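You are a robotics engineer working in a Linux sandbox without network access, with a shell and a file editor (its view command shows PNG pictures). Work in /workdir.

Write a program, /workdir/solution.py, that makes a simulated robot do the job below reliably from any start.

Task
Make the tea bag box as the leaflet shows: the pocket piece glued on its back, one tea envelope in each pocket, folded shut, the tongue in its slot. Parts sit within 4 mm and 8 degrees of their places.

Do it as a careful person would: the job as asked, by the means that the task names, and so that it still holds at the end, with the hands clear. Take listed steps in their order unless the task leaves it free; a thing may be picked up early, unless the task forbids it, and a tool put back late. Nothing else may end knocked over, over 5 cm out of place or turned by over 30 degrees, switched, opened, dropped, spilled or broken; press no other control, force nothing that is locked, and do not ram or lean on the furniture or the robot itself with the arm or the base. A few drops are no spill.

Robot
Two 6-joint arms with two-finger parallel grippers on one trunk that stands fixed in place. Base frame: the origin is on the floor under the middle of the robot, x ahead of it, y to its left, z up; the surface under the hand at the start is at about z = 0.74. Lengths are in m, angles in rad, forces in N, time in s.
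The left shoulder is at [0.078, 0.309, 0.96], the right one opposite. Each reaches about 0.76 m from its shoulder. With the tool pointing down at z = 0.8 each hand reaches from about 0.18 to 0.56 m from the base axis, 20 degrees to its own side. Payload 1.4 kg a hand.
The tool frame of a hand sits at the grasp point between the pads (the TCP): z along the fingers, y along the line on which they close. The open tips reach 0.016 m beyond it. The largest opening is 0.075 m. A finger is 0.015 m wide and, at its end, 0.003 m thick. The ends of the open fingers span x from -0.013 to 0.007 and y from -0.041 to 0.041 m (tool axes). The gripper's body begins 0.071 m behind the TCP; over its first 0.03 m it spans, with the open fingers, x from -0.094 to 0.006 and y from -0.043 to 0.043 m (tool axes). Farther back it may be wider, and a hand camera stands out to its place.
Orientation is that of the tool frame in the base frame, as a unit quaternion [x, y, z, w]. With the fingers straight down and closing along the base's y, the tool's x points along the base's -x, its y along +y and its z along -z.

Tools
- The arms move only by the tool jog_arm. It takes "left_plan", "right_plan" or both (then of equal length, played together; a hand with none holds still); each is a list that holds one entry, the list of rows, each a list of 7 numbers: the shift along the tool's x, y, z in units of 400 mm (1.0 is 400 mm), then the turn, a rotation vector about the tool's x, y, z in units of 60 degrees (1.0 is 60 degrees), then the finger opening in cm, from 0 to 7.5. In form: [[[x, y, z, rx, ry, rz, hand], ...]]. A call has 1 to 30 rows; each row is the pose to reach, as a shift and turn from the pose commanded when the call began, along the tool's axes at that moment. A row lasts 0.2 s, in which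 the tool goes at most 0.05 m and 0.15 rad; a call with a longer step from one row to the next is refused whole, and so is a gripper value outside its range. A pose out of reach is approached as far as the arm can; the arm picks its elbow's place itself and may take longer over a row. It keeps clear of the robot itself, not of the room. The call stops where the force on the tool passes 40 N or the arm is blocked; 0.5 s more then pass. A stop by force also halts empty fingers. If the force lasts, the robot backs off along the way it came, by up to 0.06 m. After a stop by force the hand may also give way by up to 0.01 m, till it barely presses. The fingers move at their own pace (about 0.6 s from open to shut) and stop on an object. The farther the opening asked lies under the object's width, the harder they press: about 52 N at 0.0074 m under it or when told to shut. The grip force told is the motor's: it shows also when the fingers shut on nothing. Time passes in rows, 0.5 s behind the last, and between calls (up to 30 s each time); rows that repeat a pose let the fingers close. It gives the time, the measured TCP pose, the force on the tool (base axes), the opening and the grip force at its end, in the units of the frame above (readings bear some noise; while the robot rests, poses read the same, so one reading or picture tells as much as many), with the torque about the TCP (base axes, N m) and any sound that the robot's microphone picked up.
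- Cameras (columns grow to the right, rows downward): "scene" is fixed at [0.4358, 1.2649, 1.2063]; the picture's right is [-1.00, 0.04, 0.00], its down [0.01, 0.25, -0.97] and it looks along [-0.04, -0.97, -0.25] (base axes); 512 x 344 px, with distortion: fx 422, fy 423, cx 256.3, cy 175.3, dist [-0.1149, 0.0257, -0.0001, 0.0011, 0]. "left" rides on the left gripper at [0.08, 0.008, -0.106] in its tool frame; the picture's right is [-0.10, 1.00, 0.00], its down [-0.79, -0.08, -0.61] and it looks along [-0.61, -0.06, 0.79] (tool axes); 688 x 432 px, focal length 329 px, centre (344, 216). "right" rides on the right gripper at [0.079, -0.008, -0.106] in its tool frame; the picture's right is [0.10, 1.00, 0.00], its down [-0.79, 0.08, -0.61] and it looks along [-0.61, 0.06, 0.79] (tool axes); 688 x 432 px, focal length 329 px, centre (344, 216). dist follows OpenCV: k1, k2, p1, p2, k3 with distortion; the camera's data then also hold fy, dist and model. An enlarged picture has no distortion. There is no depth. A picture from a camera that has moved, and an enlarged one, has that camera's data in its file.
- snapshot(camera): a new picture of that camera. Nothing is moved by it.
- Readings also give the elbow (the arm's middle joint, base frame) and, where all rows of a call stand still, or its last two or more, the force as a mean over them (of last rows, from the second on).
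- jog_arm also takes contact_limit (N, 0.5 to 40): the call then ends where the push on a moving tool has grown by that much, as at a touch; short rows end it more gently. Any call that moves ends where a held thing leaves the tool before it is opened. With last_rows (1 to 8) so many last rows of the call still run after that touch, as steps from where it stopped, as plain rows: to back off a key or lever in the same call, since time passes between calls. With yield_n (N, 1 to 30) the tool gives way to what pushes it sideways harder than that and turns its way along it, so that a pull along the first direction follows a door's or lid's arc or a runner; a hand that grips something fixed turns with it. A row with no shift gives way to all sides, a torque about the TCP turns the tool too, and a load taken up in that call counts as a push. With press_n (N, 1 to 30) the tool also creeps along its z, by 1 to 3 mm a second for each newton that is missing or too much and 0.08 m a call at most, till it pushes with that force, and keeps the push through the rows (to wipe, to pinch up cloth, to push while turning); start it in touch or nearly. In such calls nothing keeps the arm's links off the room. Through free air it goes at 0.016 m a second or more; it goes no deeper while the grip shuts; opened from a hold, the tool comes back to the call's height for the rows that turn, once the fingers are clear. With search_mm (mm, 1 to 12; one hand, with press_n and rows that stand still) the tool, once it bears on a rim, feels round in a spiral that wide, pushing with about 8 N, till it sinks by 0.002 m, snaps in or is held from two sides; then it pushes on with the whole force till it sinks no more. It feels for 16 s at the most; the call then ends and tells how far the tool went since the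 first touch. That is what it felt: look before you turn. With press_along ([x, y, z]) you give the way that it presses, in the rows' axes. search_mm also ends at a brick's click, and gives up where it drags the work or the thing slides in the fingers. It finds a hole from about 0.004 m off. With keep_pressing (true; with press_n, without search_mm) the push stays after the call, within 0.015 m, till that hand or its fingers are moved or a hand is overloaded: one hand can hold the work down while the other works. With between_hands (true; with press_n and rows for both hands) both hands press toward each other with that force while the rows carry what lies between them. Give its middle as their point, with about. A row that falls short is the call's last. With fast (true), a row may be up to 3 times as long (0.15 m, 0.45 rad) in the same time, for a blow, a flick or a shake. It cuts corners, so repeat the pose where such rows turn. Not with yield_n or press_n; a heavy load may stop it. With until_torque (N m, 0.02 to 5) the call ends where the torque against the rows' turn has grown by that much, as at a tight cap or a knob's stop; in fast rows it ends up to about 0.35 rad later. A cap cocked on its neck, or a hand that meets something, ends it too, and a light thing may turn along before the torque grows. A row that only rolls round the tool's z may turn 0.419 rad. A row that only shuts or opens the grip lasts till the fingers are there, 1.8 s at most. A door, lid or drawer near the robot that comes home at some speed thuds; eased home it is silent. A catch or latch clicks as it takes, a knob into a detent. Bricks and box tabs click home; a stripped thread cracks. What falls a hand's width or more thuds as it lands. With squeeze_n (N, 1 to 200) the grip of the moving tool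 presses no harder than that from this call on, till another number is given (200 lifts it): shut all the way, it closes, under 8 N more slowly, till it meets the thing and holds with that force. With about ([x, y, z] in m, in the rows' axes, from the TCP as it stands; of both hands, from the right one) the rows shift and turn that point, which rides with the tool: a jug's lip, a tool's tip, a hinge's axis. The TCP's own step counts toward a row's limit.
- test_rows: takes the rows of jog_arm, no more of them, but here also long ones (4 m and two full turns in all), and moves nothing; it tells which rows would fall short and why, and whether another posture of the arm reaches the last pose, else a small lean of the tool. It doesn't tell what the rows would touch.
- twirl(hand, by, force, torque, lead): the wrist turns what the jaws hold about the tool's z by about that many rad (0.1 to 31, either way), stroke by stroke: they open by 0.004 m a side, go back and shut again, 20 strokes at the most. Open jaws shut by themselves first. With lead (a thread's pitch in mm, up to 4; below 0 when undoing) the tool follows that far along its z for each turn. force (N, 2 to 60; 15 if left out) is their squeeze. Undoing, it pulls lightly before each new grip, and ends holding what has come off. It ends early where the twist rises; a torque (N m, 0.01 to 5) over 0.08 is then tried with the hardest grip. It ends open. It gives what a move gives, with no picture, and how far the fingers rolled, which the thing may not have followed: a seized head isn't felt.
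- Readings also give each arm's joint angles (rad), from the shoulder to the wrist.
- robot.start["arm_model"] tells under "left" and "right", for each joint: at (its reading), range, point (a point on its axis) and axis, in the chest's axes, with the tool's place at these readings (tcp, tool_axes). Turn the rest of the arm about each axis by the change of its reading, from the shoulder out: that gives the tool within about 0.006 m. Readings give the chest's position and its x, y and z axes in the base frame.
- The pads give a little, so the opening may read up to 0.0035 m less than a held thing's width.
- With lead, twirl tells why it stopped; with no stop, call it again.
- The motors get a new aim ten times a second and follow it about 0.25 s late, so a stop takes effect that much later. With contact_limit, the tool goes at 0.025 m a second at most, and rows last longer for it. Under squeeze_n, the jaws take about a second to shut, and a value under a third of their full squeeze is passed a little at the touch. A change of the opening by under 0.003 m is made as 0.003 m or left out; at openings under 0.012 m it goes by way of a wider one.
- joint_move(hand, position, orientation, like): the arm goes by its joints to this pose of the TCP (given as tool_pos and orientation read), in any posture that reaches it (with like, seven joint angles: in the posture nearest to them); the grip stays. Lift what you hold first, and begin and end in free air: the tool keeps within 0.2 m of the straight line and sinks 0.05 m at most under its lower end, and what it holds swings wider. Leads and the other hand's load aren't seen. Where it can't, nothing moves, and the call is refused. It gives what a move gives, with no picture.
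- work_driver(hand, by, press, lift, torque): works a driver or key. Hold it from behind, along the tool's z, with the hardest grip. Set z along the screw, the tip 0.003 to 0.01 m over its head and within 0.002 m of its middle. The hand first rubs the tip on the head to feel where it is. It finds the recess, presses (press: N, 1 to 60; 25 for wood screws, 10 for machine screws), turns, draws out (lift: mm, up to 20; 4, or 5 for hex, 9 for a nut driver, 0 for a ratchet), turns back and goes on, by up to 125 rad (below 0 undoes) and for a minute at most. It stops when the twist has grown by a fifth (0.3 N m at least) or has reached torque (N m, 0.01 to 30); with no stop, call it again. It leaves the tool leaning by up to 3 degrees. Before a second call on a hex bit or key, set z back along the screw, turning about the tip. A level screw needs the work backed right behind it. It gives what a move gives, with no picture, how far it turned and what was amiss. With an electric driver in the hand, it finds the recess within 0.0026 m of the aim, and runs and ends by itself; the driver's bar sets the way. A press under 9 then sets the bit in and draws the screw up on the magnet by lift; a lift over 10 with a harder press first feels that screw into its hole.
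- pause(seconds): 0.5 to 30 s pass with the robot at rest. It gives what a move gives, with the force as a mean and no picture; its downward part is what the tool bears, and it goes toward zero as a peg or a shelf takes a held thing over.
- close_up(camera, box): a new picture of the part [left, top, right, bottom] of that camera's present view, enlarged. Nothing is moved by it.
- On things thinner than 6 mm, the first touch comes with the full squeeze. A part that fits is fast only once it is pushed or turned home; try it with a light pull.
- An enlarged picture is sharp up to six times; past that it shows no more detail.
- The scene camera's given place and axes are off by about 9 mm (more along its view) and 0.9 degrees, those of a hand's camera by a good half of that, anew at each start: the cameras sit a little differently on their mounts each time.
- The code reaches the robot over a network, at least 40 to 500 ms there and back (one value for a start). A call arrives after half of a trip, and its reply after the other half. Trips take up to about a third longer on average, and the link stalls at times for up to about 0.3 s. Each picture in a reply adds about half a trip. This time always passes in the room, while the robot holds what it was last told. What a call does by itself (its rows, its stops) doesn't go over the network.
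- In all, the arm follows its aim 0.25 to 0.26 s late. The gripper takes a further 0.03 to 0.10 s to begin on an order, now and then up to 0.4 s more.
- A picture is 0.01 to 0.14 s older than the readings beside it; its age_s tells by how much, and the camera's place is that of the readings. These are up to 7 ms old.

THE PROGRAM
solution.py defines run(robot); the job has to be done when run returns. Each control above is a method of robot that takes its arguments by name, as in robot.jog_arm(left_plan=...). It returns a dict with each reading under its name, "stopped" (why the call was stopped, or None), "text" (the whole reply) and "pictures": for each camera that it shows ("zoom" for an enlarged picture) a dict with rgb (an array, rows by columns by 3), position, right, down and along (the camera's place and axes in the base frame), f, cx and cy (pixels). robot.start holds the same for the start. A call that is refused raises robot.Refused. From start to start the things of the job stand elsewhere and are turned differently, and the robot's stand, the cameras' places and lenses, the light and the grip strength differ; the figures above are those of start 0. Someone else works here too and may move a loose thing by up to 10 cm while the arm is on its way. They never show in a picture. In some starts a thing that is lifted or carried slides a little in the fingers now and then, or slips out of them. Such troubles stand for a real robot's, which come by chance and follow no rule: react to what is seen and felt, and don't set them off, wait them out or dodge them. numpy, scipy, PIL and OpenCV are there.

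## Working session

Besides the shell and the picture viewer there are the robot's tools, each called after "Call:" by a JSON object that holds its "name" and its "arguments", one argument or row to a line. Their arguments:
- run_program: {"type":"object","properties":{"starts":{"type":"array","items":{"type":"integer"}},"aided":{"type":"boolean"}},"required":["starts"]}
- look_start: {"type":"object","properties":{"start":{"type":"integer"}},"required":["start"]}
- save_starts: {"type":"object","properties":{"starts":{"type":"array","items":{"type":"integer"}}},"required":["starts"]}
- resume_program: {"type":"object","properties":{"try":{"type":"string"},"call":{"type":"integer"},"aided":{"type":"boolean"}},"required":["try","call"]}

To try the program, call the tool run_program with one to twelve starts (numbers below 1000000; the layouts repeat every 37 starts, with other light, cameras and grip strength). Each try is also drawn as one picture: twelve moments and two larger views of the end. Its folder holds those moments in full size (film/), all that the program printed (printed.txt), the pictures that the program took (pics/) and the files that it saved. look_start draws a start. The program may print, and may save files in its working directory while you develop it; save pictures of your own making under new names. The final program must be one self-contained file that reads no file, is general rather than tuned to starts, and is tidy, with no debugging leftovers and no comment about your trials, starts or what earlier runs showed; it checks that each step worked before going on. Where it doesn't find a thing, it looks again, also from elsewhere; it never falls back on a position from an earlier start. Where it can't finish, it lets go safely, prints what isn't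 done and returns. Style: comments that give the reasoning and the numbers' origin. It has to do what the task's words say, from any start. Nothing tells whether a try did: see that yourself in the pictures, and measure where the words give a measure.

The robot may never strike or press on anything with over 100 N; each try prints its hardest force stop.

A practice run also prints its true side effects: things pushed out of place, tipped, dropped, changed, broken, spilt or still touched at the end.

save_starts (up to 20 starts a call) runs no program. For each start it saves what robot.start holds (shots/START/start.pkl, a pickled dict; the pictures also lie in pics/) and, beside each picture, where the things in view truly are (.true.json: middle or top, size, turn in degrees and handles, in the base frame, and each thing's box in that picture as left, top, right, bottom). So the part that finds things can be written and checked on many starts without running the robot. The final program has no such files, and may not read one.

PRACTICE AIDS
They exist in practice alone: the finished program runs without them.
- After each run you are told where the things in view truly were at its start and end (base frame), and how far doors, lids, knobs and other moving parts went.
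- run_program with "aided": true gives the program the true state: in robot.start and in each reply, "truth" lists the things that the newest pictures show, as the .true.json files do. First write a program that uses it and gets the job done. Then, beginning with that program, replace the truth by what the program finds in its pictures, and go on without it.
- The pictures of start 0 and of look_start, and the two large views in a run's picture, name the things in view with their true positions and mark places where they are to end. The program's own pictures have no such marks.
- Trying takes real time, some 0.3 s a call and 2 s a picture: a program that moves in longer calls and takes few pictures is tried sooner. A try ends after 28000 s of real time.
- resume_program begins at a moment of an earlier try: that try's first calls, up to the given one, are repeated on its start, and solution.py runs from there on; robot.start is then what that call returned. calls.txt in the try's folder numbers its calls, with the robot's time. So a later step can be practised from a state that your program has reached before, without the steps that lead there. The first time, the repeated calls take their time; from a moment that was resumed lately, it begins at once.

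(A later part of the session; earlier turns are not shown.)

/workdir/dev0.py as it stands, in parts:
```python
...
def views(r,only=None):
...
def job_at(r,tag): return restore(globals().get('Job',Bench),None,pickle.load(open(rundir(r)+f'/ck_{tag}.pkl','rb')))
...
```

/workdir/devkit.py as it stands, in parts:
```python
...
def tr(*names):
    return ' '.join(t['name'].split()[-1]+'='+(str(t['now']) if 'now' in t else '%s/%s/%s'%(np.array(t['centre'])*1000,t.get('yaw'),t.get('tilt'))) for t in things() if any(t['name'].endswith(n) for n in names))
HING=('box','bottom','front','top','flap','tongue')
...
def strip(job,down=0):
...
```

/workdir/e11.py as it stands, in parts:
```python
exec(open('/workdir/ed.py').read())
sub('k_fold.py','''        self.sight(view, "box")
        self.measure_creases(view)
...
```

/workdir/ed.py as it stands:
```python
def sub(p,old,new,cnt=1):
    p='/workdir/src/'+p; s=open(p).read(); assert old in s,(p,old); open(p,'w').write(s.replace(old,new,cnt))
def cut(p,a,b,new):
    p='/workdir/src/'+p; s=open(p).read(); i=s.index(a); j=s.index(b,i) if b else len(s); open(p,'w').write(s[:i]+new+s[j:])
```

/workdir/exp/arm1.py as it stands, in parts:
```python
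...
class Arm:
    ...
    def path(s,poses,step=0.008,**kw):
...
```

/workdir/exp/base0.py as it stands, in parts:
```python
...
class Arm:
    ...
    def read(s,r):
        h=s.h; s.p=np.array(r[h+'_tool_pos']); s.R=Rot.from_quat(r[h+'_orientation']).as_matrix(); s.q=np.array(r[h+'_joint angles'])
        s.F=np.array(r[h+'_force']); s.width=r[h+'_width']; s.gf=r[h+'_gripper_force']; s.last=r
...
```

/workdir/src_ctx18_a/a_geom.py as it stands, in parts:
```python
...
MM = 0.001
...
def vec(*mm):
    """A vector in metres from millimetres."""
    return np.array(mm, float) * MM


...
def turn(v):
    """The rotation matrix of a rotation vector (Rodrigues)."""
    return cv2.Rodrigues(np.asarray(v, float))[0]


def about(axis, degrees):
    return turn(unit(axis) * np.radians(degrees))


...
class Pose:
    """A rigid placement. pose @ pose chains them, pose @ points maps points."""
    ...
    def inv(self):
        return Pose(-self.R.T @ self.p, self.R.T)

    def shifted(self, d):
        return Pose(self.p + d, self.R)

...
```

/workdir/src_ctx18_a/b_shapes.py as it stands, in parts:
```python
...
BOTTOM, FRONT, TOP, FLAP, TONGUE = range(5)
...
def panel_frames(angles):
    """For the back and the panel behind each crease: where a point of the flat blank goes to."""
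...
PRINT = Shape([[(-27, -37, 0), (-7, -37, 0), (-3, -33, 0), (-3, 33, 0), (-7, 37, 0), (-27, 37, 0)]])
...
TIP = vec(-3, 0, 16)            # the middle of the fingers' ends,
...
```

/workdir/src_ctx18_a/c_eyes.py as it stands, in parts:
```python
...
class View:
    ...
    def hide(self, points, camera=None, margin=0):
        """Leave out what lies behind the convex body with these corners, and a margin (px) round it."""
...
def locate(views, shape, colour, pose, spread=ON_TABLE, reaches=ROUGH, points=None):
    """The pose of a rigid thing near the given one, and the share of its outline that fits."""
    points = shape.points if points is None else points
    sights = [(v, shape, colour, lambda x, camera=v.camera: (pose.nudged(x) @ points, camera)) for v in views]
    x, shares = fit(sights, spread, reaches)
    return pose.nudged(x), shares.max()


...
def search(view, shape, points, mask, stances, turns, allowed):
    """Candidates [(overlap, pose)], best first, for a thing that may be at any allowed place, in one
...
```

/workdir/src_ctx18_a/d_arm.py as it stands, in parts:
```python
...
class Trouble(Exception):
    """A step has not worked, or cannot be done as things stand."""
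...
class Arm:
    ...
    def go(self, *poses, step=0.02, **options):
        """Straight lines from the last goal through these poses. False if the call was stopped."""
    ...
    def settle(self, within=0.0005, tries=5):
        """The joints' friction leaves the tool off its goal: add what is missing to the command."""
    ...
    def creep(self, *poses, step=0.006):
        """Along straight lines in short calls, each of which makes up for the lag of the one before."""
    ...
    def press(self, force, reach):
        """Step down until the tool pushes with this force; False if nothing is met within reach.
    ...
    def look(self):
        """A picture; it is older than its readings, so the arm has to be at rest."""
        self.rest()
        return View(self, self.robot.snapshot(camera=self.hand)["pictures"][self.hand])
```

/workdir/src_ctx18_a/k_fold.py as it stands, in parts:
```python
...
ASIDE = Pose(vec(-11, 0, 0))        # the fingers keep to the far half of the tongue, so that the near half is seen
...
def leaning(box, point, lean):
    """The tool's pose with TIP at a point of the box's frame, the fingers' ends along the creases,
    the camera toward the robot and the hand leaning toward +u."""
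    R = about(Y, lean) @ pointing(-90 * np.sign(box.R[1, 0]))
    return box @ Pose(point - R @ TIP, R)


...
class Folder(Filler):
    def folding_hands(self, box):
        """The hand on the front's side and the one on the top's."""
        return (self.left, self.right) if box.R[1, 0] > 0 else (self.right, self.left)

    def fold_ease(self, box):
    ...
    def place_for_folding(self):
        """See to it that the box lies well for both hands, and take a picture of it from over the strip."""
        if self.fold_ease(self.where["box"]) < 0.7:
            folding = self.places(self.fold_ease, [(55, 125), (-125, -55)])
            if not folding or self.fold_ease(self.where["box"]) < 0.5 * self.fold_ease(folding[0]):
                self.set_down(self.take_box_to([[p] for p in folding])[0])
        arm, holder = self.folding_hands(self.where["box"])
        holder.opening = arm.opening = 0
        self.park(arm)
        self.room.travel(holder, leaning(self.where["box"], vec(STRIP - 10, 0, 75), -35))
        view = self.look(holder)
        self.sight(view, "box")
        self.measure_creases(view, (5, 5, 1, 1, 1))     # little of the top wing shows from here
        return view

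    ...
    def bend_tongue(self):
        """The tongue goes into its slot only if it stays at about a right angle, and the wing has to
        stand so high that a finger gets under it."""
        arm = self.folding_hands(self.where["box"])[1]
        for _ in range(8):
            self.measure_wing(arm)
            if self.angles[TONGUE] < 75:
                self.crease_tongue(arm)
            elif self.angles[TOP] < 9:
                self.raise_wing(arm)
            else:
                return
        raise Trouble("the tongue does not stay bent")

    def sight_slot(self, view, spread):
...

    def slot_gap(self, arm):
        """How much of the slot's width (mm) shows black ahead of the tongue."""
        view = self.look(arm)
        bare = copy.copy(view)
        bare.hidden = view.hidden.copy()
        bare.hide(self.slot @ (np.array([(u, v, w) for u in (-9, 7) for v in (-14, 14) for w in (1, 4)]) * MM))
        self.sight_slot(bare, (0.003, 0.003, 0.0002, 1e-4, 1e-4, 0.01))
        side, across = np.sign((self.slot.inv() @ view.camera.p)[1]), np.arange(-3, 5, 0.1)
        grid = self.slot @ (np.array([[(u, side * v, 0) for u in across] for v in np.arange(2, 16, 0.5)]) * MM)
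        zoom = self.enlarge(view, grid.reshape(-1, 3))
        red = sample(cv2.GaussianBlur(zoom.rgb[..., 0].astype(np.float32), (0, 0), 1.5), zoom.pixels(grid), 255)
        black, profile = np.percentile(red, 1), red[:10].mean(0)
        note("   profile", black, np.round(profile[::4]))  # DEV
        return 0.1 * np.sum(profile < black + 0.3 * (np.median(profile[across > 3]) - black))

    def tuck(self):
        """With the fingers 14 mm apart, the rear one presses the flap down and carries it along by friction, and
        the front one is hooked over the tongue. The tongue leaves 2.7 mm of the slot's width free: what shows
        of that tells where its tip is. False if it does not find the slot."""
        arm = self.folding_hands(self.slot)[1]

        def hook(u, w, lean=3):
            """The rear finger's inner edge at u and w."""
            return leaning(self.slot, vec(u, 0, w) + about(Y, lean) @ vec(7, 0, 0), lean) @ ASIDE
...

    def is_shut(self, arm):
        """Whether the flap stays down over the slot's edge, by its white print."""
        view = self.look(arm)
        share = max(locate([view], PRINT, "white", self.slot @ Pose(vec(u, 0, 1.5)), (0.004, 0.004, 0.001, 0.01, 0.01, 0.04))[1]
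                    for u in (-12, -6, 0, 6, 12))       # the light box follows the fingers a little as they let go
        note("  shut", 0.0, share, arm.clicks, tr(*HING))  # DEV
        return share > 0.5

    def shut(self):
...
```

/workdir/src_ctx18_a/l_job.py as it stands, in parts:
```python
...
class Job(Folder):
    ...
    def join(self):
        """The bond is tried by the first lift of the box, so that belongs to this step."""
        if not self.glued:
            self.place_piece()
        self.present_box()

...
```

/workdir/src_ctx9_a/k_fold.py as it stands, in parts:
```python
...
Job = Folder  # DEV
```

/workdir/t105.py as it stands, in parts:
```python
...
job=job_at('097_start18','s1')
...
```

```bash
cd /workdir && cat > t110.py <<'E'
exec(open('/workdir/dev0.py').read())
import re
_note=note
for d in sorted(glob.glob('/workdir/runs/102_*')+glob.glob('/workdir/runs/099_*')):
    r=os.path.basename(d)
    if not os.path.exists(d+'/ck_over.pkl'): continue
    L=[l for l in open(d+'/out.txt') if '  tuck ' in l][:7]
    ns=[int(l.split()[0][1:]) for l in L]
    V=views(r,[n-1 for n in ns]); job=job_at(r,'over'); print(r)
    for n,l in zip(ns,L):
        v=V.get(n-1)
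        if v is None: continue
        g=lambda k: float(re.search(k+r'=([-\d.]+)',l).group(1))
        top,flap,tg=g('top'),g('flap'),g('tongue')
        P=panel_frames((0,0,top,flap,0))[FLAP+1]@vec(-116,0,-1.5)/MM-(-15.5,0,37.5)
        note=lambda *a:None
        bare=copy.copy(v); bare.hidden=v.hidden.copy(); bare.hide(job.slot @ (np.array([(u, vv, w) for u in (-9, 7) for vv in (-14, 14) for w in (1, 4)]) * MM))
        job.sight_slot(bare,(0.003, 0.003, 0.0002, 1e-4, 1e-4, 0.01))
        w=(job.slot.inv()@v.arm.pose@TIP)[2]/MM
        R=about(Y,-np.degrees(np.arcsin((w-2.5)/19)))
        pose,share=locate([v],PRINT,'white',job.slot@Pose(vec(-3,0,w*1.5-1.2),R),(0.004,0.001,0.002,0.01,0.1,0.02))
        e=job.slot.inv()@pose.p/MM
        print('  ',' '.join(l.split()[3:5]),'gap',re.search(r'gap (\S+)',l).group(1),'tongue',tg,'true %.1f %.1f'%(P[0],P[2]),'seen %.1f %.1f'%(e[0],e[2]),'err %.1f %.1f'%(e[0]-P[0],e[2]-P[2]),'share %.2f'%share)
E
python3 t110.py 2>&1 | cut -c1-120
```

```text
099_start14
   -11.5 9 gap 0.0 tongue 93.4 true -2.2 11.3 seen -1.0 13.4 err 1.2 2.0 share 0.79
   -11.8606 9 gap 0.7 tongue 93.4 true -2.5 9.6 seen -1.3 12.1 err 1.2 2.4 share 0.77
   -10.3817 5.4 gap 1.9 tongue 87.9 true -2.9 5.5 seen -1.5 5.7 err 1.4 0.2 share 0.81
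   -10.3843 5.4 gap 2.6 tongue 87.7 true -2.7 2.8 seen -1.4 8.7 err 1.2 5.9 share 0.80
   -7.5363 5.4 gap 2.6 tongue 87.7 true -2.7 2.9 seen -1.3 7.7 err 1.4 4.9 share 0.72
099_start3
   -11.5 9 gap 4.2 tongue 92.5 true -8.1 9.3 seen -5.4 13.4 err 2.6 4.1 share 0.70
   -7.7555 9 gap 2.7 tongue 93.0 true -5.5 9.5 seen -3.1 14.6 err 2.5 5.1 share 0.78
   -6.8878 9 gap 1.8 tongue 93.0 true -4.8 10.1 seen -2.4 15.2 err 2.4 5.1 share 0.78
   -5.954 5.4 gap 2.7 tongue 90.9 true -4.0 4.7 seen -1.5 5.7 err 2.4 1.0 share 0.78
   -5.1849 5.4 gap 2.0 tongue 90.9 true -3.0 3.2 seen -0.8 3.2 err 2.2 0.0 share 0.82
099_start4
   -11.5 9 gap 0.0 tongue 92.0 true -1.9 11.1 seen -0.9 14.0 err 1.0 2.9 share 0.80
   -12.5364 9 gap 0.3 tongue 92.0 true -2.1 10.5 seen -1.2 13.1 err 1.0 2.6 share 0.79
   -11.5012 5.4 gap 1.7 tongue 92.0 true -1.8 4.8 seen -0.6 5.7 err 1.3 0.9 share 0.84
099_start7
   -11.5 9 gap 0.0 tongue 93.2 true -1.4 11.2 seen -0.2 12.8 err 1.2 1.6 share 0.81
   -12.6031 9 gap 0.4 tongue 93.2 true -3.0 11.8 seen -1.9 13.9 err 1.1 2.0 share 0.80
   -12.9119 5.4 gap 2.4 tongue 93.2 true -2.3 3.0 seen -1.1 5.2 err 1.1 2.2 share 0.77
099_start8
   -11.5 9 gap 0.0 tongue 93.3 true -1.3 12.0 seen 0.2 11.5 err 1.5 -0.4 share 0.84
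   -12.9161 9 gap 0.0 tongue 93.3 true -1.3 12.1 seen 0.2 11.9 err 1.5 -0.2 share 0.84
   -13.0037 9 gap 0.3 tongue 94.0 true -2.7 11.1 seen -1.3 11.5 err 1.4 0.4 share 0.85
   -13.4617 5.4 gap 2.0 tongue 94.7 true -3.2 8.2 seen -1.5 6.7 err 1.7 -1.6 share 0.84
   -13.0231 5.4 gap 2.0 tongue 94.7 true -2.9 7.6 seen -1.2 6.3 err 1.7 -1.2 share 0.84
   -12.7495 5.4 gap 2.3 tongue 94.7 true -2.7 5.2 seen -1.1 5.1 err 1.5 -0.1 share 0.84
   -12.4973 5.4 gap 1.7 tongue 94.7 true -2.0 5.5 seen -0.5 5.5 err 1.5 0.1 share 0.82
102_start36
   -11.5 9 gap 0.5 tongue 92.6 true -3.0 11.1 seen -1.7 12.6 err 1.2 1.5 share 0.84
   -11.2394 5.4 gap 2.3 tongue 92.6 true -2.5 5.7 seen -1.2 5.7 err 1.3 0.0 share 0.86
   -10.1054 5.4 gap 2.0 tongue 92.6 true -2.0 3.4 seen -0.7 3.6 err 1.3 0.3 share 0.84
   -9.9639 5.4 gap 2.0 tongue 92.6 true -2.0 3.4 seen -0.7 5.7 err 1.3 2.4 share 0.79
   -8.7832 5.4 gap 2.1 tongue 92.6 true -2.0 3.4 seen -0.7 5.5 err 1.3 2.2 share 0.81
   -8.3586 5.4 gap 2.1 tongue 92.6 true -2.0 3.4 seen -0.6 6.2 err 1.4 2.8 share 0.77
   -6.5639 9 gap 2.1 tongue 92.6 true -2.0 3.4 seen -1.2 15.5 err 0.8 12.1 share 0.75
102_start40
   -11.5 9 gap 0.5 tongue 93.8 true -2.2 10.9 seen -1.1 14.8 err 1.1 3.9 share 0.81
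   -10.8346 5.4 gap 1.6 tongue 93.8 true -1.5 5.2 seen -0.4 8.0 err 1.2 2.8 share 0.83
102_start42
   -11.5 9 gap 0.5 tongue 93.0 true -2.6 10.2 seen -1.1 13.6 err 1.5 3.4 share 0.83
   -10.9852 5.4 gap 1.9 tongue 93.0 true -2.7 6.4 seen -1.1 9.2 err 1.6 2.8 share 0.83
   -10.8297 5.4 gap 1.8 tongue 93.0 true -2.5 5.9 seen -0.9 7.5 err 1.5 1.6 share 0.83
102_start46
   -11.5 9 gap 0.0 tongue 91.6 true -2.3 10.9 seen -1.5 13.6 err 0.9 2.7 share 0.80
   -13.2323 9 gap 0.3 tongue 91.6 true -2.2 9.6 seen -1.3 12.1 err 0.9 2.5 share 0.80
   -11.6715 5.4 gap 1.8 tongue 91.6 true -2.0 5.6 seen -0.9 6.1 err 1.1 0.5 share 0.85
102_start47
   -11.5 9 gap 0.0 tongue 93.0 true -1.4 11.9 seen -0.7 15.3 err 0.7 3.3 share 0.80
   -12.5463 9 gap 0.0 tongue 93.0 true -1.2 10.3 seen -0.4 12.3 err 0.8 2.0 share 0.82
   -12.7587 9 gap 0.0 tongue 93.0 true -1.2 10.2 seen -0.6 13.0 err 0.7 2.8 share 0.81
   -12.8999 9 gap 2.3 tongue 88.0 true -4.9 11.4 seen -4.2 13.7 err 0.7 2.3 share 0.81
   -12.7436 5.4 gap 2.7 tongue 86.0 true -3.9 7.1 seen -3.0 6.7 err 1.0 -0.4 share 0.82
   -12.2495 5.4 gap 2.2 tongue 85.0 true -2.7 5.3 seen -1.7 5.4 err 0.9 0.1 share 0.81
   -11.5829 5.4 gap 2.0 tongue 85.0 true -1.6 3.3 seen -0.7 4.8 err 0.8 1.5 share 0.80
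102_start48
   -11.5 9 gap 0.0 tongue 92.3 true -2.3 12.4 seen -0.6 14.3 err 1.8 1.9 share 0.82
   -12.7454 9 gap 0.0 tongue 88.8 true -2.3 10.4 seen -0.5 12.3 err 1.8 1.8 share 0.85
   -13.7923 9 gap 0.6 tongue 89.1 true -4.6 12.4 seen -2.8 13.6 err 1.8 1.2 share 0.81
   -13.8673 5.4 gap 2.0 tongue 89.1 true -4.1 7.8 seen -2.2 8.1 err 1.9 0.3 share 0.82
   -13.0964 5.4 gap 2.6 tongue 87.7 true -3.9 5.3 seen -2.0 5.8 err 1.9 0.4 share 0.82
   -12.425 5.4 gap 1.4 tongue 87.7 true -2.5 4.8 seen -0.7 5.8 err 1.8 1.0 share 0.81
102_start52
   -11.5 9 gap 0.0 tongue 92.4 true -1.0 10.9 seen 0.7 14.0 err 1.6 3.0 share 0.80
   -11.9093 9 gap 0.0 tongue 92.4 true -1.1 10.2 seen 0.5 11.9 err 1.6 1.7 share 0.81
   -12.6476 9 gap 0.0 tongue 92.4 true -2.1 12.1 seen -0.4 13.2 err 1.8 1.1 share 0.82
   -13.4044 9 gap 1.9 tongue 92.4 true -4.3 10.7 seen -2.6 12.1 err 1.8 1.4 share 0.82
   -12.5506 5.4 gap 2.6 tongue 92.4 true -3.6 6.7 seen -1.8 6.9 err 1.8 0.3 share 0.80
   -12.1659 5.4 gap 2.2 tongue 89.9 true -3.4 6.3 seen -1.6 7.2 err 1.7 0.9 share 0.80
   -12.08 5.4 gap 0.9 tongue 89.9 true -2.0 6.7 seen -0.3 8.0 err 1.7 1.4 share 0.83
102_start54
   -11.5 9 gap 0.0 tongue 78.3 true -2.8 12.1 seen -1.7 13.2 err 1.2 1.2 share 0.86
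   -13.5874 9 gap 0.0 tongue 78.3 true -2.8 12.0 seen -1.7 13.5 err 1.1 1.5 share 0.86
   -13.6235 9 gap 0.0 tongue 78.3 true -3.1 11.4 seen -2.0 12.8 err 1.1 1.4 share 0.86
   -14.0773 9 gap 1.1 tongue 79.9 true -6.4 14.5 seen -5.2 13.8 err 1.2 -0.7 share 0.82
   -14.1944 5.4 gap 0.3 tongue 46.0 true -5.4 3.5 seen -4.3 4.3 err 1.1 0.8 share 0.85
```

```bash
cd /workdir && python3 - <<'E'
import pickle,glob,collections
C=collections.Counter()
for d in glob.glob('runs/09*')+glob.glob('runs/10*'):
    try: lg=pickle.load(open(d+'/log.pkl','rb'))
    except Exception as e: continue
    for n,name,kw,rep in lg['log']:
        if rep.get('stopped'): C[str(rep['stopped'])[:110]]+=1
for k,v in C.most_common(12): print(v,k)
E
grep -n "" runs/102_start55/out.txt | sed -n '/checkpoint front/,$p' | sed -e 's/box=[^/]*\/[^/]*\/0//' -e 's/piece=.*glue=[^ ]*//' | cut -c1-200 | head -40; cat src/i_box.py
```

```text
2 stopped in row 2 (left hand): the held thing left the tool; the commanded pose is now the measured one
1 stopped in row 2 (right hand): the held thing left the tool; the commanded pose is now the measured one
241:#785 t1123 == checkpoint front
242:#790 t1129   wing [12. 1. 7.] 0.7861 [12. 1. 10.] 0.79 [ 12. 1. 106.] 0.4634  bottom=91.0 front=89.8 tongue=0.3 flap=1.2 top=11.6
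243:#795 t1137   creases 0.9298 ([342.3  16.2 739.9] mm, [  0.2  -0.5 102.2] deg) [89.57 90.51 12.13 -0.28 8.01]  tongue=0.3 bottom=90.9 front=89.8 flap=1.2 top=11.6
244:#806 t1152    !! ['stopped in row 2 (right hand): the held thing left the tool; the commanded pose is now the measured one']
245:#806 t1152 TROUBLE fold the box shut the right hand was stopped   349. 814.]/-75.0/0 ['    arm.creep(self.fork(22, 1.5), step=0.02)', '    ~~~~~~~~~^^^^^^^^^^^^^^^^^^^^^^^^^^^^^^^', '  File "solut
246:#815 t1170   ease look at the box 1.9523
247:#818 t1175   folded 0.9149 ([344.   15.6 738.7] mm, [  0.3  -0.4 102.1] deg) [52.8 51.32 9.7 6.88 8.44]  front=52.5 top=8.5 flap=1.1 tongue=43.5 bottom=52.1
248:#818 t1175   folded 0.8954 ([344.1  15.6 738.3] mm, [  0.3  -0.4 102.1] deg) [52.6 51.32 10. 6.36 8.83]  front=52.5 top=8.5 flap=1.1 tongue=43.5 bottom=52.1
249:#818 t1175   folded 0.9034 ([344.1  15.6 738.1] mm, [  0.2  -0.4 102.2] deg) [53.82 49.96 9.51 6.56 9.21]  front=52.5 top=8.5 flap=1.1 tongue=43.5 bottom=52.1
250:#820 t1181   places 1.5
251:#820 t1181   box [('right', 0)] ([341.4 -28.3 741.5] mm, [  0.    0.  -77.9] deg)
252:#821 t1194   ease take the box 4.3187
253:#824 t1205   sight box 0.8115 ([341.9  20.8 743. ] mm, [ -0.3  -0.3 102.3] deg) [-2.23 5.18 4.87]
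254:#828 t1210   sight box 0.7926 ([340.7  22.6 742.3] mm, [ -0.5  -0.7 102.1] deg) [-1.16 1.76 -0.7 ]
255:#838 t1220   sight box 0.836 ([340.4  22.2 742.9] mm, [ -0.5  -0.8 102.9] deg) [-0.32 -0.37 0.56]
256:#844 t1229   shut on box 0.0744 6.3 [-0.4 -2.5 4.2]
257:#844 t1229 TROUBLE fold the box shut the fingers have missed the box   349. 814.]/-75.0/0 ['    self.close_on(arm, name)', '    ~~~~~~~~~~~~~^^^^^^^^^^^', '  File "solution.py", line 1389, in clos
258:#852 t1244   ease look at the box 1.9092
259:#855 t1249   folded 0.9469 ([343.3  16.6 740.1] mm, [ -0.2  -0.3 104.2] deg) [21.15 57.38 7.87 3.6 9.28]  front=59.4 top=8.7 flap=1.1 tongue=43.5 bottom=18.7
260:#855 t1249   folded 0.9399 ([343.5  16.5 739.7] mm, [  0.1   0.1 104.1] deg) [18.94 58.54 9.13 1.51 9.35]  front=59.4 top=8.7 flap=1.1 tongue=43.5 bottom=18.7
261:#855 t1249   folded 0.9409 ([343.5  16.3 739.5] mm, [  0.1   0.3 104.2] deg) [19.98 57.34 8.79 1.32 9.41]  front=59.4 top=8.7 flap=1.1 tongue=43.5 bottom=18.7
262:#857 t1255   places 1.5
263:#857 t1255   box [('right', 0)] ([341.4 -28.3 741.5] mm, [  0.    0.  -77.9] deg)
264:#858 t1268   ease take the box 4.1072
265:#862 t1275   sight box 0.9217 ([343.4  16.3 743.4] mm, [ -0.   -0.  104.2] deg) [-0.11 -0.01 3.92]
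266:#873 t1287   sight box 0.8246 ([342.6  15.9 743.3] mm, [ -0.3  -0.6 104.4] deg) [-0.87 -0.39 -0.11]
267:#878 t1292   sight box 0.7902 ([342.4  16.4 742.7] mm, [ -0.6  -0.8 104.3] deg) [-0.16 0.51 -0.56]
268:#884 t1301   shut on box 0.071 11.7 [0.7 0.3 0.2]
269:#889 t1314   held box 0.8165 ([ 8.3  0.5 37.3] mm, [  0.8 174.3   1.9] deg) [-3.42 0.48 15.72] [ 1.35 -5.81 -0.3 ]
270:#896 t1323   sight box 0.8584 ([341.1 -32.8 744.2] mm, [ -0.3   0.4 -79.3] deg) [-0.31 -4.48 2.69]
271:#901 t1334   sight box 0.7739 ([339.3 -29.2 743.5] mm, [  0.2  -0.1 -79.1] deg) [-1.84 3.59 -0.71]
272:#901 t1334   creases 0.9021 ([339.3 -28.6 743.1] mm, [ -0.2  -0.  -78.9] deg) [19.29 50.06 10.01 2.62 9.44]  top=12.3 flap=1.1 tongue=43.5 bottom=21.4 front=46.8
273:#920 t1356   holding left [ 1.39 -2.93 -2.76] [-0.6 1.9 6.1]
274:#922 t1358   creases 0.9038 ([338.1 -30.4 741.6] mm, [ -0.2  -0.1 -79.4] deg) [19.82 49.28 10.95 3.74 9.42]  top=12.3 flap=1.1 tongue=43.5 bottom=21.4 front=46.8
275:#958 t1400   holding right [-1.3 -0.72 -1.79] [-1.2 -4.2 7.6]
276:#961 t1403   creases 0.8596 ([340.5 -28.9 742. ] mm, [ -0.   -0.1 -78.9] deg) [ 66.99 106.25 11.34 2.96 9.49]  front=105.9 bottom=67.5 tongue=43.5 flap=1.1 top=12.3
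277:#961 t1403 TROUBLE fold the box shut the bottom has not come up square   349. 814.]/-75.0/0 ['    self.fold_front()', '    ~~~~~~~~~~~~~~~^^', '  File "solution.py", line 2187, in fold_front', '  
278:#961 t1403 end cpu 106.342


# ------------------------------------------------------------------------------------------------
# Carrying the box by its pocket piece. No finger gets under a wing that lies flat, so each wing is
# first raised a little by tipping the box over that wing's crease. A crease keeps about 0.55 of
# what it is bent beyond 10 degrees.
# ------------------------------------------------------------------------------------------------
def tipped(pose, crease, degrees):
    """The box tipped over one of the back panel's two creases, which stays 1 mm over the table."""
    u, way = CREASES[crease]
    return pose.shifted(Z * 0.001) @ hinged(vec(u, 0, -CARD), way * degrees)


class Carrier(Gluer):
    @property
    def middle(self):
        """The y halfway between the two boards."""
        return (self.room.blocks["glue board"][0].p[1] + self.room.blocks["rack"][0].p[1]) / 2

    def places(self, ease=lambda pose: 1.0, yaws=((-180, 180),)):
        """Poses in which the box lies clear of everything else and that have about the greatest ease, for
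        some ranges of its heading. Each round of the search draws new poses round the best ones so far."""
        rng, footprint, everything = np.random.default_rng(1), dotted(BOX.folded(self.angles)), []

        def rated(draw):
            pose = Pose((*draw[:2], TABLE + CARD * MM), about(Z, draw[2]))
            clear = self.clear_of(pose @ footprint, ("box",)) / 0.012
            return min(clear, ease(pose), 1.5) if clear > 0 else clear - 10, draw, pose

        for low, high in yaws:
            low, high = (0.24, self.middle - 0.14, low), (0.5, self.middle + 0.14, high)
            found = [rated(draw) for draw in rng.uniform(low, high, (400, 3))]
            for spread in (1, 0.6, 0.35, 0.2):
                best = [draw for _, draw, _ in sorted(found, key=lambda entry: -entry[0])[:8]]
                found += [rated(draw) for draw in np.clip(rng.normal(best * 8, np.array((0.03, 0.03, 15)) * spread), low, high)]
            everything += found
        everything.sort(key=lambda entry: -entry[0])
        note("  places", everything[0][0])  # DEV
        return [pose for value, _, pose in everything if value > max(0.15, 0.75 * min(everything[0][0], 1.3))]

    def holds(self, poses, among=None, least=0.7):
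        """The pairs (hand, number of the grip) with which the box can be held in all of these poses."""
        def ease(arm, grip):
            return min(self.room.ease(arm, [p @ grip for p in poses[1:]], ("box", "table"), 0.075), self.grip_ease(arm, "box", poses[0], grip))

        among = among or [(hand, k) for hand in self.arms for k in range(len(TOP_GRIPS))]
        return [(hand, k) for hand, k in among if ease(self.arms[hand], TOP_GRIPS[k]) > least]

    def take_box_to(self, ways, regrip=True):
        """Take the box and stand it at the first pose of the first of these ways (lists of poses)
        that a hand can follow; if need be, it is put down and taken anew. Returns that way."""
        now = self.holds([self.where["box"]], least=0.8) or self.holds([self.where["box"]], least=0.2)
        if not now:
            raise Trouble("the box is out of reach")
        way, holds = next(((w, h) for w in ways for h in [self.holds(w, now)] if h), (None, None))
        if way is None:
            later = list({hold for w in ways[:60] for hold in self.holds(w)})
            if not later or not regrip:
                raise Trouble("there is no place for the box")
            self.set_down(self.take_box_to([[p] for p in self.places() if self.holds([p], later, 1)], False)[0])
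            return self.take_box_to(ways, False)
        arm, grip = self.arms[holds[0][0]], TOP_GRIPS[holds[0][1]]
        note("  box", holds, way[0])  # DEV
        self.park(self.room.other(arm))
        self.take(arm, "box", [grip])
        if self.angles[TOP] < 5:
            self.check_bond(arm)
        self.carry_box(way[0])
        return way

    def check_bond(self, arm):
        """When the piece is first lifted, the blank has to come up with it."""
        held, lying = self.held["box"][1], self.taken_from
        view = self.look(arm).without(PIECE, held @ PIECE.points, arm.mount())
        stays, comes = (locate([view], BLANK, "card", pose, UNMOVED)[1] for pose in (lying, arm.pose @ held))
        note("  bond", stays, comes)  # DEV
        if stays > max(comes + 0.1, 0.7):
            self.glued, self.dabbed, self.held["piece"] = False, {}, self.held.pop("box")
            arm.load = held @ dotted(PIECE.points)
            self.put("box", lying)
            raise Trouble("the glue has not held")

    def carry_box(self, pose):
        arm = self.arms[self.held["box"][0]]
        self.room.travel(arm, self.tool_for("box", pose.shifted(Z * 0.02)), step=0.02)
        self.check_held("box")
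        arm.creep(self.tool_for("box", pose.shifted(Z * 0.001)), step=0.01)

    def set_down(self, pose):
        arm = self.arms[self.held["box"][0]]
        self.let_go("box", pose)
        self.sight(self.look(arm), "box")

    def tip_box(self, pose, crease, degrees):
        arm = self.arms[self.held["box"][0]]
        path = [self.tool_for("box", tipped(pose, crease, a)) for a in np.linspace(0, degrees, 9)]
        arm.go(*path, step=0.008)
        note("  tipped", tr(*HING, "envelope"), arm.force)  # DEV
        self.robot.pause(seconds=2)
        arm.go(*path[::-1], step=0.008)
        self.angles[crease] = max(self.angles[crease], 0.55 * (degrees - 10))
        self.pictured.pop("box", None)

    def measure_creases(self, view, slack=5):
        pose, angles, share = locate_box([view], self.where["box"], self.angles, UNMOVED, slack)
        note("  creases", share, pose, angles, tr(*HING))  # DEV
        if share < 0.5:
            raise Trouble("the box is not to be made out")
        self.angles = angles
        self.put("box", pose)
```

```bash
cd /workdir && cat > e12.py <<'E'
exec(open('/workdir/ed.py').read())
sub('k_fold.py','''        """See to it that the box lies well for both hands, and take a picture of it from over the strip."""
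        if self.fold_ease(self.where["box"]) < 0.7:''','''        """See to it that the box lies well for both hands, and take a picture of it from over the strip. Once the
        front has been folded it stands over the piece, by which the box would be carried."""
        if self.angles[FRONT] < 25 and self.fold_ease(self.where["box"]) < 0.7:''')
cut('k_fold.py','''            if self.angles[TONGUE] < 75:
''','''        raise Trouble("the tongue does not stay bent")''','''            if self.angles[TONGUE] > 75 and self.angles[TOP] > 9:
                return
            with contextlib.suppress(Trouble):      # the tongue may slip out of the fingers
                (self.raise_wing if self.angles[TONGUE] > 75 else self.crease_tongue)(arm)
''')
sub('k_fold.py','''    def slot_gap(self, arm):
        """How much of the slot's width (mm) shows black ahead of the tongue."""
        view = self.look(arm)
''','''    def slot_gap(self, view):
        """How much of the slot's width (mm) shows black ahead of the tongue."""
''')
cut('k_fold.py','''    def tuck(self):''','''    def is_shut(self, arm):''','''    def flap_edge(self, view, w):
        """The u (mm) of the tongue's root, by the flap's print. The fingers press at w, 19 mm from the flap's crease."""
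        guess = Pose(vec(-3, 0, 1.5 * w - 1.2), turn(Y * (2.5 - w) / 19))
        pose, share = locate([view], PRINT, "white", self.slot @ guess, (0.004, 0.001, 0.002, 0.01, 0.1, 0.02))
        return (self.slot.inv() @ pose.p)[0] / MM if share > 0.5 else 0.0

    def tuck(self):
        """With the fingers 14 mm apart, the rear one presses the flap down and carries it along by friction, and
        the front one is hooked over the tongue. The tongue leaves 2.5 mm of the slot's width free: what shows
        of that tells where its tip is. False if it does not find the slot."""
        arm = self.folding_hands(self.slot)[1]

        def hook(u, w, lean=3):
            """The rear finger's inner edge at u and w."""
            return leaning(self.slot, vec(u, 0, w) + about(Y, lean) @ vec(7, 0, 0), lean) @ ASIDE

        def step(u, w):
            """Returns the u and w that the finger has got to, the gap and the u of the tongue's root."""
            arm.creep(hook(u, w), step=0.004)
            arm.settle(0.001, 2)
            view = self.look(arm)
            gap, at = self.slot_gap(view), (self.slot.inv() @ arm.pose @ TIP - about(Y, 3) @ vec(7, 0, 0)) / MM
            note("  tuck", u, w, at, "gap", gap, "root", self.flap_edge(view, at[2]), tr(*HING), arm.force)  # DEV
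            return at[0], at[2], gap, self.flap_edge(view, at[2])

        def find_slot():
            """The tip is lined up at w = 9, just above the front. At 5.4 it is either 2 mm deep in the slot, or it
            bears on the rim, and then it drops in as it is moved on. A tongue that slants forward has to go in along
            its slant, or the rim levers it open. Returns the finger's u at which the root is over the slot."""
            u = -12.0
            for _ in range(12):
                at, w, gap, root = step(u, 9)
                if 0.3 < gap < 2.5:
                    at, w, gap, root = step(at + max(gap - 0.3, -2 - root), 5.4)
                    for widest in (2.3, 2.3, 3, 3):
                        if w < 6.1 and 0.3 < gap < (widest if arm.clicks == clicks else 3):
                            return at + np.clip(-1 - root, 0, 3)
                        at, w, gap, root = step(at + (gap - 1 if gap > 0.3 else -1.5), 5.4)
                    arm.creep(hook(at, 9))
                u = at + (gap - 1.2 if gap > 0.3 else -1.8)
                if u > 2:       # the finger would run off the flap
                    break

        # The flap is pushed as far as it goes at first, so it is kept high: the tip would drag on the far rim.
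        arm.opening, clicks = 1.4, arm.clicks
        arm.creep(hook(-11, 11.5, -26), hook(-10, 11, -12), hook(-10.5, 11, 0), hook(-12, 10.5), step=0.004)
        u = find_slot()
        # The flap is taken down, and forward until the tongue stands upright, but no farther than to the click.
        for du, w in () if u is None else ((0, 5.2), (0.5, 4.4), (1, 3.4), (2.5, 3.4), (4, 3.2), (5.5, 3), (7, 3)):
            if arm.clicks > clicks:
                break
            arm.creep(hook(u + du, w))
            if 1: self.robot.snapshot(camera=arm.hand); note("  home", du, w, self.slot.inv() @ arm.pose @ TIP / MM, tr(*HING))  # DEV
        if u is not None:
            arm.press(4 if arm.clicks > clicks else 10, 0.006)
        arm.go(arm.goal.shifted(Z * 0.04), step=0.005)
        return u is not None

''')
E
python3 e12.py && cat > m47.py <<'E'
def main(job):
    job.fold_front=lambda:None; job.place_for_folding=lambda:None
    Job.fold_front=lambda s:None; Job.place_for_folding=lambda s:None
    del job.fold_front, job.place_for_folding
    job.shut(); note('END',tr(*HING))
E
python3 build.py m47.py 102_start55 front; cat src/g_handle.py; cat t105.py
```

```text
resume 102_start55 call 785


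# ------------------------------------------------------------------------------------------------
# Taking, carrying and laying down. A grip is the tool's pose in the thing's frame.
# ------------------------------------------------------------------------------------------------
# For each thing: its parts with their colours, the squeeze (N; light, since card buckles) and the opening that it gives.
HANDLING = {"piece": ([(PIECE, "card")], 8, 0.0676), "box": ([(BOX, "card")], 8, 0.0676),
            "bottle": ([(BOTTLE, "pale"), (NOZZLE, "green"), (BAND, "green")], 28, 0.0288),
            **{colour: ([(ENVELOPE, colour)], 5, 0.0556) for colour in ORDER}}
PAD_STIFFNESS = 52 / 0.0074     # N for each metre that the opening is asked under a thing's width
SUPPORTS = ("glue board", "holder", "rack", "bars -90", "bars 0", "bars 90")        # what things stand on or in


def grip_at(part, point, yaw, pitch):
    """The pose with these angles at which a part of the tool (TOE, say) is at a point."""
    R = pointing(yaw, pitch)
    return Pose(point - R @ part, R)


def back(distance):
    return Pose(Z * -distance)


def hinged(point, degrees):
    """A turn about the y axis through a point; positive takes what lies beyond it in +x down."""
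    R = about(Y, degrees)
    return Pose(point - R @ point, R)


def dotted(points):
    """Points all over the block round a thing, for telling whether it is clear of other things."""
    low, high = points.min(0), points.max(0)
    axes = [np.linspace(a, b, int((b - a) / 0.03) + 2) for a, b in zip(low, high)]
    return np.stack(np.meshgrid(*axes), -1).reshape(-1, 3)


class Hands(Bench):
    def __init__(self, robot):
        super().__init__(robot)
        self.held = {}      # the name of each thing in a hand: (the hand, its pose in the tool's frame)
        self.pictured = {}  # and the picture in which that was measured
        self.taken_from = None      # where the last of them lay

    def clear_of(self, points, without):
        """How far points are from all other things, and from the table's near and right-hand edges."""
        inside = points[:, :2] - (self.edge, self.room.blocks["rack"][0].p[1] - 0.3)
        return min(inside.min(), self.room.gap(np.c_[points, np.zeros(len(points))], ("table", *without)))

    def grip_ease(self, arm, name, pose, grip):
        tool, near = pose @ grip, () if pose.R[2, 2] > 0.7 and name != "bottle" else SUPPORTS
        return self.room.ease(arm, [tool, tool @ back(0.06), tool.shifted(Z * 0.04)], (name, "table", *near), 0.075)

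    def approach(self, arm, name, grips, gap):
        """Bring the open hand up to a thing, looking on the way, since it may have been moved. The hand
        stops short by gap of the first of the grips that is within easy reach. Returns that grip."""
        arm.opening = 7.5
        for _ in range(4):
            grip = first_good(grips, lambda g: self.grip_ease(arm, name, self.where[name], g), f"take the {name}")
            self.room.travel(arm, self.where[name] @ grip @ back(0.06))
            if self.sight(self.look(arm), name) < 0.01:
                break
        else:
            raise Trouble(f"the {name} does not keep its place")
        for _ in range(4):
            arm.creep(self.where[name] @ grip @ back(gap), step=0.02)
            arm.settle()
            if self.sight(self.look(arm), name) > 0.015:
                raise Trouble(f"the {name} has been moved")
            miss = arm.pose.inv() @ self.where[name] @ grip @ back(gap)
            if abs(miss.p[1]) < 0.001 and np.linalg.norm(miss.p) < 0.003:
                break
        return grip

    def lies_flat(self, name):
        return self.where[name].R[2, 2] > 0.7

    def take(self, arm, name, grips):
        """Take a thing by one of these grips and lift it clear."""
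        if name in ORDER and self.lies_flat(name):
            # It is only 5 mm thick, so the open fingers feel for the table on either side of it.
            grip = self.approach(arm, name, grips, 0.02)
            arm.creep((self.where[name] @ grip).shifted(Z * 0.004), step=0.008)
            arm.settle()
            if not arm.press(2, 0.012):
                raise Trouble("the fingers have not met the table")
            note("  table at", (arm.pose @ TOE)[2] / MM, arm.force)  # DEV
            arm.go(arm.goal.shifted(Z * -0.001))
        else:
            grip = self.approach(arm, name, grips, 0.035)
            arm.creep(self.where[name] @ grip, step=0.011)
        self.close_on(arm, name)
        arm.go(arm.goal.shifted(Z * 0.03), step=0.009)

    def close_on(self, arm, name):
        """The limit on the squeeze is passed at the touch, enough to dent card. So the opening that is asked for
        is itself only as narrow as gives 5 N more than the limit."""
        _, squeeze, width = HANDLING[name]
        arm.fingers(100 * (width - (squeeze + 5) / PAD_STIFFNESS), squeeze_n=squeeze)
        note("  shut on", name, arm.width, arm.squeeze, arm.force)  # DEV
        if not arm.gripping or abs(arm.width - width) > 0.004:
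            raise Trouble(f"the fingers have missed the {name}")
        held, self.taken_from = arm.pose.inv() @ self.where[name], self.where[name]
        self.held[name] = (arm.hand, held.shifted(-Y * held.p[1]))      # the fingers have centred it
        self.put(name, None)
        self.pictured.pop(name, None)
        arm.load = held @ dotted(self.whole(name))

    def marks(self, name):
        return [(shape, BOX.folded(self.angles) if shape is BOX else shape.points, colour) for shape, colour in HANDLING[name][0]]

    def whole(self, name):
        return np.concatenate([points for _, points, _ in self.marks(name)])

    def has_slid(self, name, view):
        """Whether a held thing sits otherwise than when it was last measured."""
        hand, held = self.held[name]
        arm, (shape, points, _) = self.arms[hand], self.marks(name)[0]
        if not arm.gripping:
            raise Trouble(f"the {name} has slipped out")
        return name not in self.pictured or not unmoved(self.pictured[name], view, view.silhouette(shape, held @ points, arm.mount()))

    def check_held(self, name, view=None):
        """Measure how a thing sits in the fingers now. Returns how far it has slid."""
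        hand, before = self.held[name]
        arm, points = self.arms[hand], self.whole(name)
        view = view or self.look(arm)
        if not self.has_slid(name, view):
            return 0.0
        held, share = locate_held(view, self.marks(name), before)
        note("  held", name, share, held, held.minus(before)[:3] / MM, np.degrees(held.minus(before)[3:]))  # DEV
        if share < 0.4:
            raise Trouble(f"the {name} is not to be made out in the hand")
        self.held[name], self.pictured[name], arm.load = (hand, held), view, held @ dotted(points)
        return np.linalg.norm(held @ points - before @ points, axis=1).max()

    def past(self, view, name):
        """A picture with a held thing left out."""
        for shape, points, _ in self.marks(name):
            view = view.without(shape, self.held[name][1] @ points, view.arm.mount())
        return view

    def look_past(self, name, other):
        """One picture for both a held thing and what it is brought to. Returns how far either was off."""
        view = self.look(self.arms[self.held[name][0]])
        slid = self.check_held(name, view)
        return max(slid, self.sight(self.past(view, name), other))

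    def tool_for(self, name, pose):
        """The tool's pose that puts the held thing at a pose."""
        return pose @ self.held[name][1].inv()

    def let_go(self, name, pose, rise=0.06):
        """Open, note the thing at this pose and draw the hand back along its fingers."""
        arm = self.arms[self.held.pop(name)[0]]
        arm.fingers(7.5)
        arm.load = np.zeros((0, 3))
        self.put(name, pose)
        for away in (arm.goal @ back(rise), arm.goal.shifted(Z * rise), arm.goal @ back(rise / 2)):
            if arm.room(away) > 0:
                arm.go(away, step=0.012)
                break

    def lay_down(self, name, aim, taker, next_grips):
        """Lay a held thing on its back, on a free spot near aim where the taker can take it again by
        one of next_grips. If it was taken upright, the wrist can seldom turn the whole right angle, so
        the thing is set aslant on its lower edge and pressed flat, turning between the pads."""
        hand, held = self.held[name]
        arm, points = self.arms[hand], self.whole(name)
        edge, footprint = np.array([points[:, 0].max(), 0, points[:, 2].min()]), dotted(points)
        pads = TIP - Z * 0.009

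        def way(flat, tilt):
            """The tool keeps its angle while the pads go down in an arc; they stop above the table."""
            start = self.tool_for(name, flat @ hinged(edge, tilt))
            arc = [start.shifted(self.tool_for(name, flat @ hinged(edge, t)) @ pads - start @ pads)
                   for t in np.linspace(tilt, 0, 4)]
            return [p.shifted(Z * max(0, TABLE + 0.002 - (p @ np.array([TOE, HEEL]))[:, 2].min())) for p in arc]

        def ease(option):
            flat, tilt = option
            poses = way(flat, tilt)
            least = self.room.ease(arm, [poses[-1], poses[0], poses[0].shifted(Z * 0.03), poses[-1] @ back(0.05)], ("table",), 0.075)
            return least if least < 0.15 else min(least, max(self.grip_ease(taker, name, flat, grip) for grip in next_grips))

        spots = [Pose((x, y, TABLE - edge[2]), about(Z, yaw)) for x, y, yaw in
                 np.random.default_rng(0).uniform((0.24, aim[1] - 0.3, -180), (0.5, aim[1] + 0.3, 180), (2500, 3))]
        spots = [p for p in spots if self.clear_of(p @ footprint, ()) > 0.012]
        options = sorted(((p, tilt) for p in spots for tilt in (5, 10, 25, 40, 50, 58, 66)),
                         key=lambda o: np.linalg.norm(o[0].p[:2] - aim) + 0.003 * o[1])
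        load, arm.load = arm.load, np.zeros((0, 3))
        try:
            flat, tilt = first_good(options, ease, f"lay the {name} down")
        finally:
            arm.load = load
        note("  lay", flat, tilt)  # DEV
        self.room.travel(arm, way(flat, tilt)[0].shifted(Z * 0.03))
        self.check_held(name)
        arm.go(*way(flat, tilt), step=0.006)
        self.let_go(name, flat)
        self.sight(self.look(arm), name)

    def lay_ready(self, name, aim, taker, next_grips, standing_grips, lying_grips):
        """See to it that a thing lies where the taker can take it by one of next_grips."""
        def ease(arm, grips):
            return max(self.grip_ease(arm, name, self.where[name], grip) for grip in grips)

        if name not in self.held:
            if self.lies_flat(name) and ease(taker, next_grips) > 0.3:
                return
            grips = lying_grips if self.lies_flat(name) else standing_grips
            arm = taker if ease(taker, grips) > 0.15 else self.room.other(taker)
            self.park(self.room.other(arm))
            self.take(arm, name, grips)
        arm = self.arms[self.held[name][0]]
        self.lay_down(name, aim, taker, next_grips)
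        if arm is not taker:
            self.park(arm)
exec(open('dev0.py').read())
import time
class Stop(Exception): pass
def tryit(job,name,arm,grips,labels,aim,nxt,force=None):
    es=[round(job.grip_ease(arm,name,job.where[name],g),1) for g in grips]
    g=first_good(grips,lambda g:job.grip_ease(arm,name,job.where[name],g),'x') if force is None else grips[labels.index(force)]
    print('  ',name,dict(zip(labels,es)),'chosen',labels[grips.index(g)])
    w=job.where[name]; job.held[name]=(arm.hand,g.inv()); job.put(name,None)
    def tv(*a,**k): raise Stop
    job.room.travel=tv
    try: job.lay_down(name,aim,arm,nxt)
    except Stop: pass
    except Trouble as t: print('   TROUBLE',t)
    del job.held[name]; job.put(name,w)
P=[45, 40, 35, 30, 25, 20, 16, 12, 8, 4, 0, -4]; E=[40, 35, 30, 25, 18, 10, 0, -8]
job=job_at('097_start18','s1')
for f in (None,0,-4): tryit(job,'piece',job.left,[upright_grip(p) for p in P],P,(.32,.2),job.placing_grips(job.where['box']),f)
for s in (7,11):
    job=fake(s); print(s)
    tryit(job,'piece',job.left,[upright_grip(p) for p in P],P,(.32,.2),PLACING_GRIPS)
    for f in (None,-8): tryit(job,'yellow',job.right,RACK_GRIPS,E,(.42,-.03),[TAIL_GRIP],f)
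```

Call:
{"name": "resume_program", "arguments": {
  "try": "102_start55",
  "call": 785,
  "aided": true
}}

```text
start 55: the program ran to its end; ended at 1332 s after 181 calls; force stops 0; side effects: none; picture: runs/104_start55/film.png
truly, at the start (base frame, m): tea bag box middle [0.357, 0.061, 0.741], turned 107.0 degrees; pleated pocket piece middle [0.279, 0.31, 0.792], turned -74.0 degrees; tea envelope middle [0.41, -0.249, 0.782], turned -99.0 degrees; tea envelope middle [0.233, -0.22, 0.782], turned -99.0 degrees; tea envelope middle [0.322, -0.235, 0.782], turned -99.0 degrees; sachet board middle [0.322, -0.235, 0.753], turned -99.0 degrees; tea bag box top middle [0.294, 0.042, 0.741], turned to 0.0 degrees (shut 90.0, open 0.0); tea bag box flap middle [0.261, 0.032, 0.741], turned to 0.0 degrees (shut 90.0, open 0.0); tea bag box tongue middle [0.242, 0.026, 0.741], turned to 0.0 degrees (shut 90.0, open 0.0); tea bag box bottom middle [0.419, 0.08, 0.741], turned to 0.0 degrees (shut 90.0, open 0.0); tea bag box front middle [0.48, 0.099, 0.741], turned to 0.0 degrees (shut 90.0, open 0.0); craft glue middle [0.417, 0.349, 0.814], turned -74.0 degrees; glue board middle [0.335, 0.326, 0.765], turned -74.0 degrees; leaflet middle [0.664, -0.002, 0.873], turned -98.0 degrees
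truly, at the end (base frame, m): tea bag box middle [0.346, 0.019, 0.741], turned -167.0 degrees; pleated pocket piece middle [0.345, 0.019, 0.759], turned -167.0 degrees; tea envelope middle [0.345, 0.028, 0.745], turned -167.0 degrees; tea envelope middle [0.341, 0.027, 0.754], turned -167.0 degrees; tea envelope middle [0.343, 0.027, 0.763], turned -167.0 degrees; tea bag box flap middle [0.353, -0.01, 0.78], turned to 90.7 degrees (shut 90.0, open 0.0); tea bag box tongue middle [0.35, 0.004, 0.775], turned to 93.3 degrees (shut 90.0, open 0.0); tea bag box front middle [0.346, 0.02, 0.778], turned to 89.9 degrees (shut 90.0, open 0.0); tea bag box top middle [0.357, -0.025, 0.761], turned to 91.6 degrees (shut 90.0, open 0.0); tea bag box bottom middle [0.336, 0.064, 0.76], turned to 90.8 degrees (shut 90.0, open 0.0); glue board middle [0.335, 0.326, 0.765], turned -74.0 degrees; sachet board middle [0.322, -0.235, 0.753], turned -99.0 degrees; craft glue middle [0.417, 0.349, 0.814], turned -75.0 degrees; leaflet middle [0.664, -0.002, 0.873], turned -98.0 degrees
truly, parts that move: tea bag box top turns from 90 (shut) to 0 (open) degrees: 0 at the start, 0 to 92 on the way, 91.6 at the end; tea bag box flap turns from 90 (shut) to 0 (open) degrees: 0 at the start, -1 to 90.7 on the way, 90.7 at the end; tea bag box tongue turns from 90 (shut) to 0 (open) degrees: 0 at the start, 0 to 170.6 on the way, 93.3 at the end; tea bag box bottom turns from 90 (shut) to 0 (open) degrees: 0 at the start, 0 to 91 on the way, 90.8 at the end; tea bag box front turns from 90 (shut) to 0 (open) degrees: 0 at the start, 0 to 91 on the way, 89.9 at the end
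```

```bash
cd /workdir && cat > f <<'E'
#!/bin/bash
# folding lines of a run
for d in $(ls -d /workdir/runs/${1}*); do echo "== $(basename $d)"; grep -E "  wing|  tuck|  home [0-9.]+ [0-9]|heard|!!|TROUBLE|CRASH|END|  shut [0-9]" $d/out.txt | sed -e 's/box=[^/]*\/[^/]*\/0//' -e 's/front=[^ ]*//; s/bottom=[^ ]*//; s/^#\([0-9]*\) t[0-9]* */\1 /' | tail -${2:-20} | cut -c1-140; done
E
chmod +x f; ./f 104; grep -n "flap_edge\|suppress" src/k_fold.py
```

```text
== 104_start55
789 wing [12. 1. 7.] 0.7685 [12. 0. 9.] 0.7794 [ 12. 1. 108.] 0.4465    tongue=0.3 flap=1.2 top=11.6
844 wing [ 5. -1. 3.] 0.2973 [ 5. -0. 97.] 0.9456 [ 5. -1. 98.] 0.9456    tongue=96.8 flap=-0.6 top=5.2
867 wing [14. 1. 5.] 0.3182 [13. 5. 93.] 0.9517 [13. 5. 94.] 0.9583    tongue=93.3 flap=1.4 top=13.4
935 tuck -12.0 9 [-11.37 -10.62 8.61] gap 0.0 root -0.571  tongue=93.3 flap=71.9   top=90.7 [-0.1 0.4 0.8]
941 tuck -13.1697 9 [-12.46 -10.28 7.96] gap 0.9 root -1.4399  tongue=93.3 flap=78.5   top=88.6 [ 0.8 0.5 -0.6]
947 tuck -11.8556 5.4 [-11.84 -10.74 4.58] gap 1.7 root -0.4846  tongue=93.3 flap=87.4   top=88.6 [-2.4 -2. 0.2]
949 home 0 5.2 [ -5.07 -11.2 4.21]  tongue=93.3 flap=87.2   top=88.7
951 home 0.5 4.4 [ -5.07 -11.2 4.21]  tongue=93.3 flap=87.1   top=88.7
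953 home 1 3.4 [ -3.18 -11.19 3.6 ]  flap=88.2 tongue=93.3   top=89.1
954 !! ['heard: click']
955 home 2.5 3.4 [ -2.45 -11.61 2.78]  flap=90.0 tongue=93.3   top=91.0
963 shut 0.0 0.8302 1    tongue=93.3 flap=90.7 top=91.6
966 shut 0.0 0.8411 1  flap=90.7 tongue=93.3  top=91.6 
966 END  flap=90.7 tongue=93.3  top=91.6 
224:            with contextlib.suppress(Trouble):      # the tongue may slip out of the fingers
282:    def flap_edge(self, view, w):
304:            note("  tuck", u, w, at, "gap", gap, "root", self.flap_edge(view, at[2]), tr(*HING), arm.force)  # DEV
305:            return at[0], at[2], gap, self.flap_edge(view, at[2])
```

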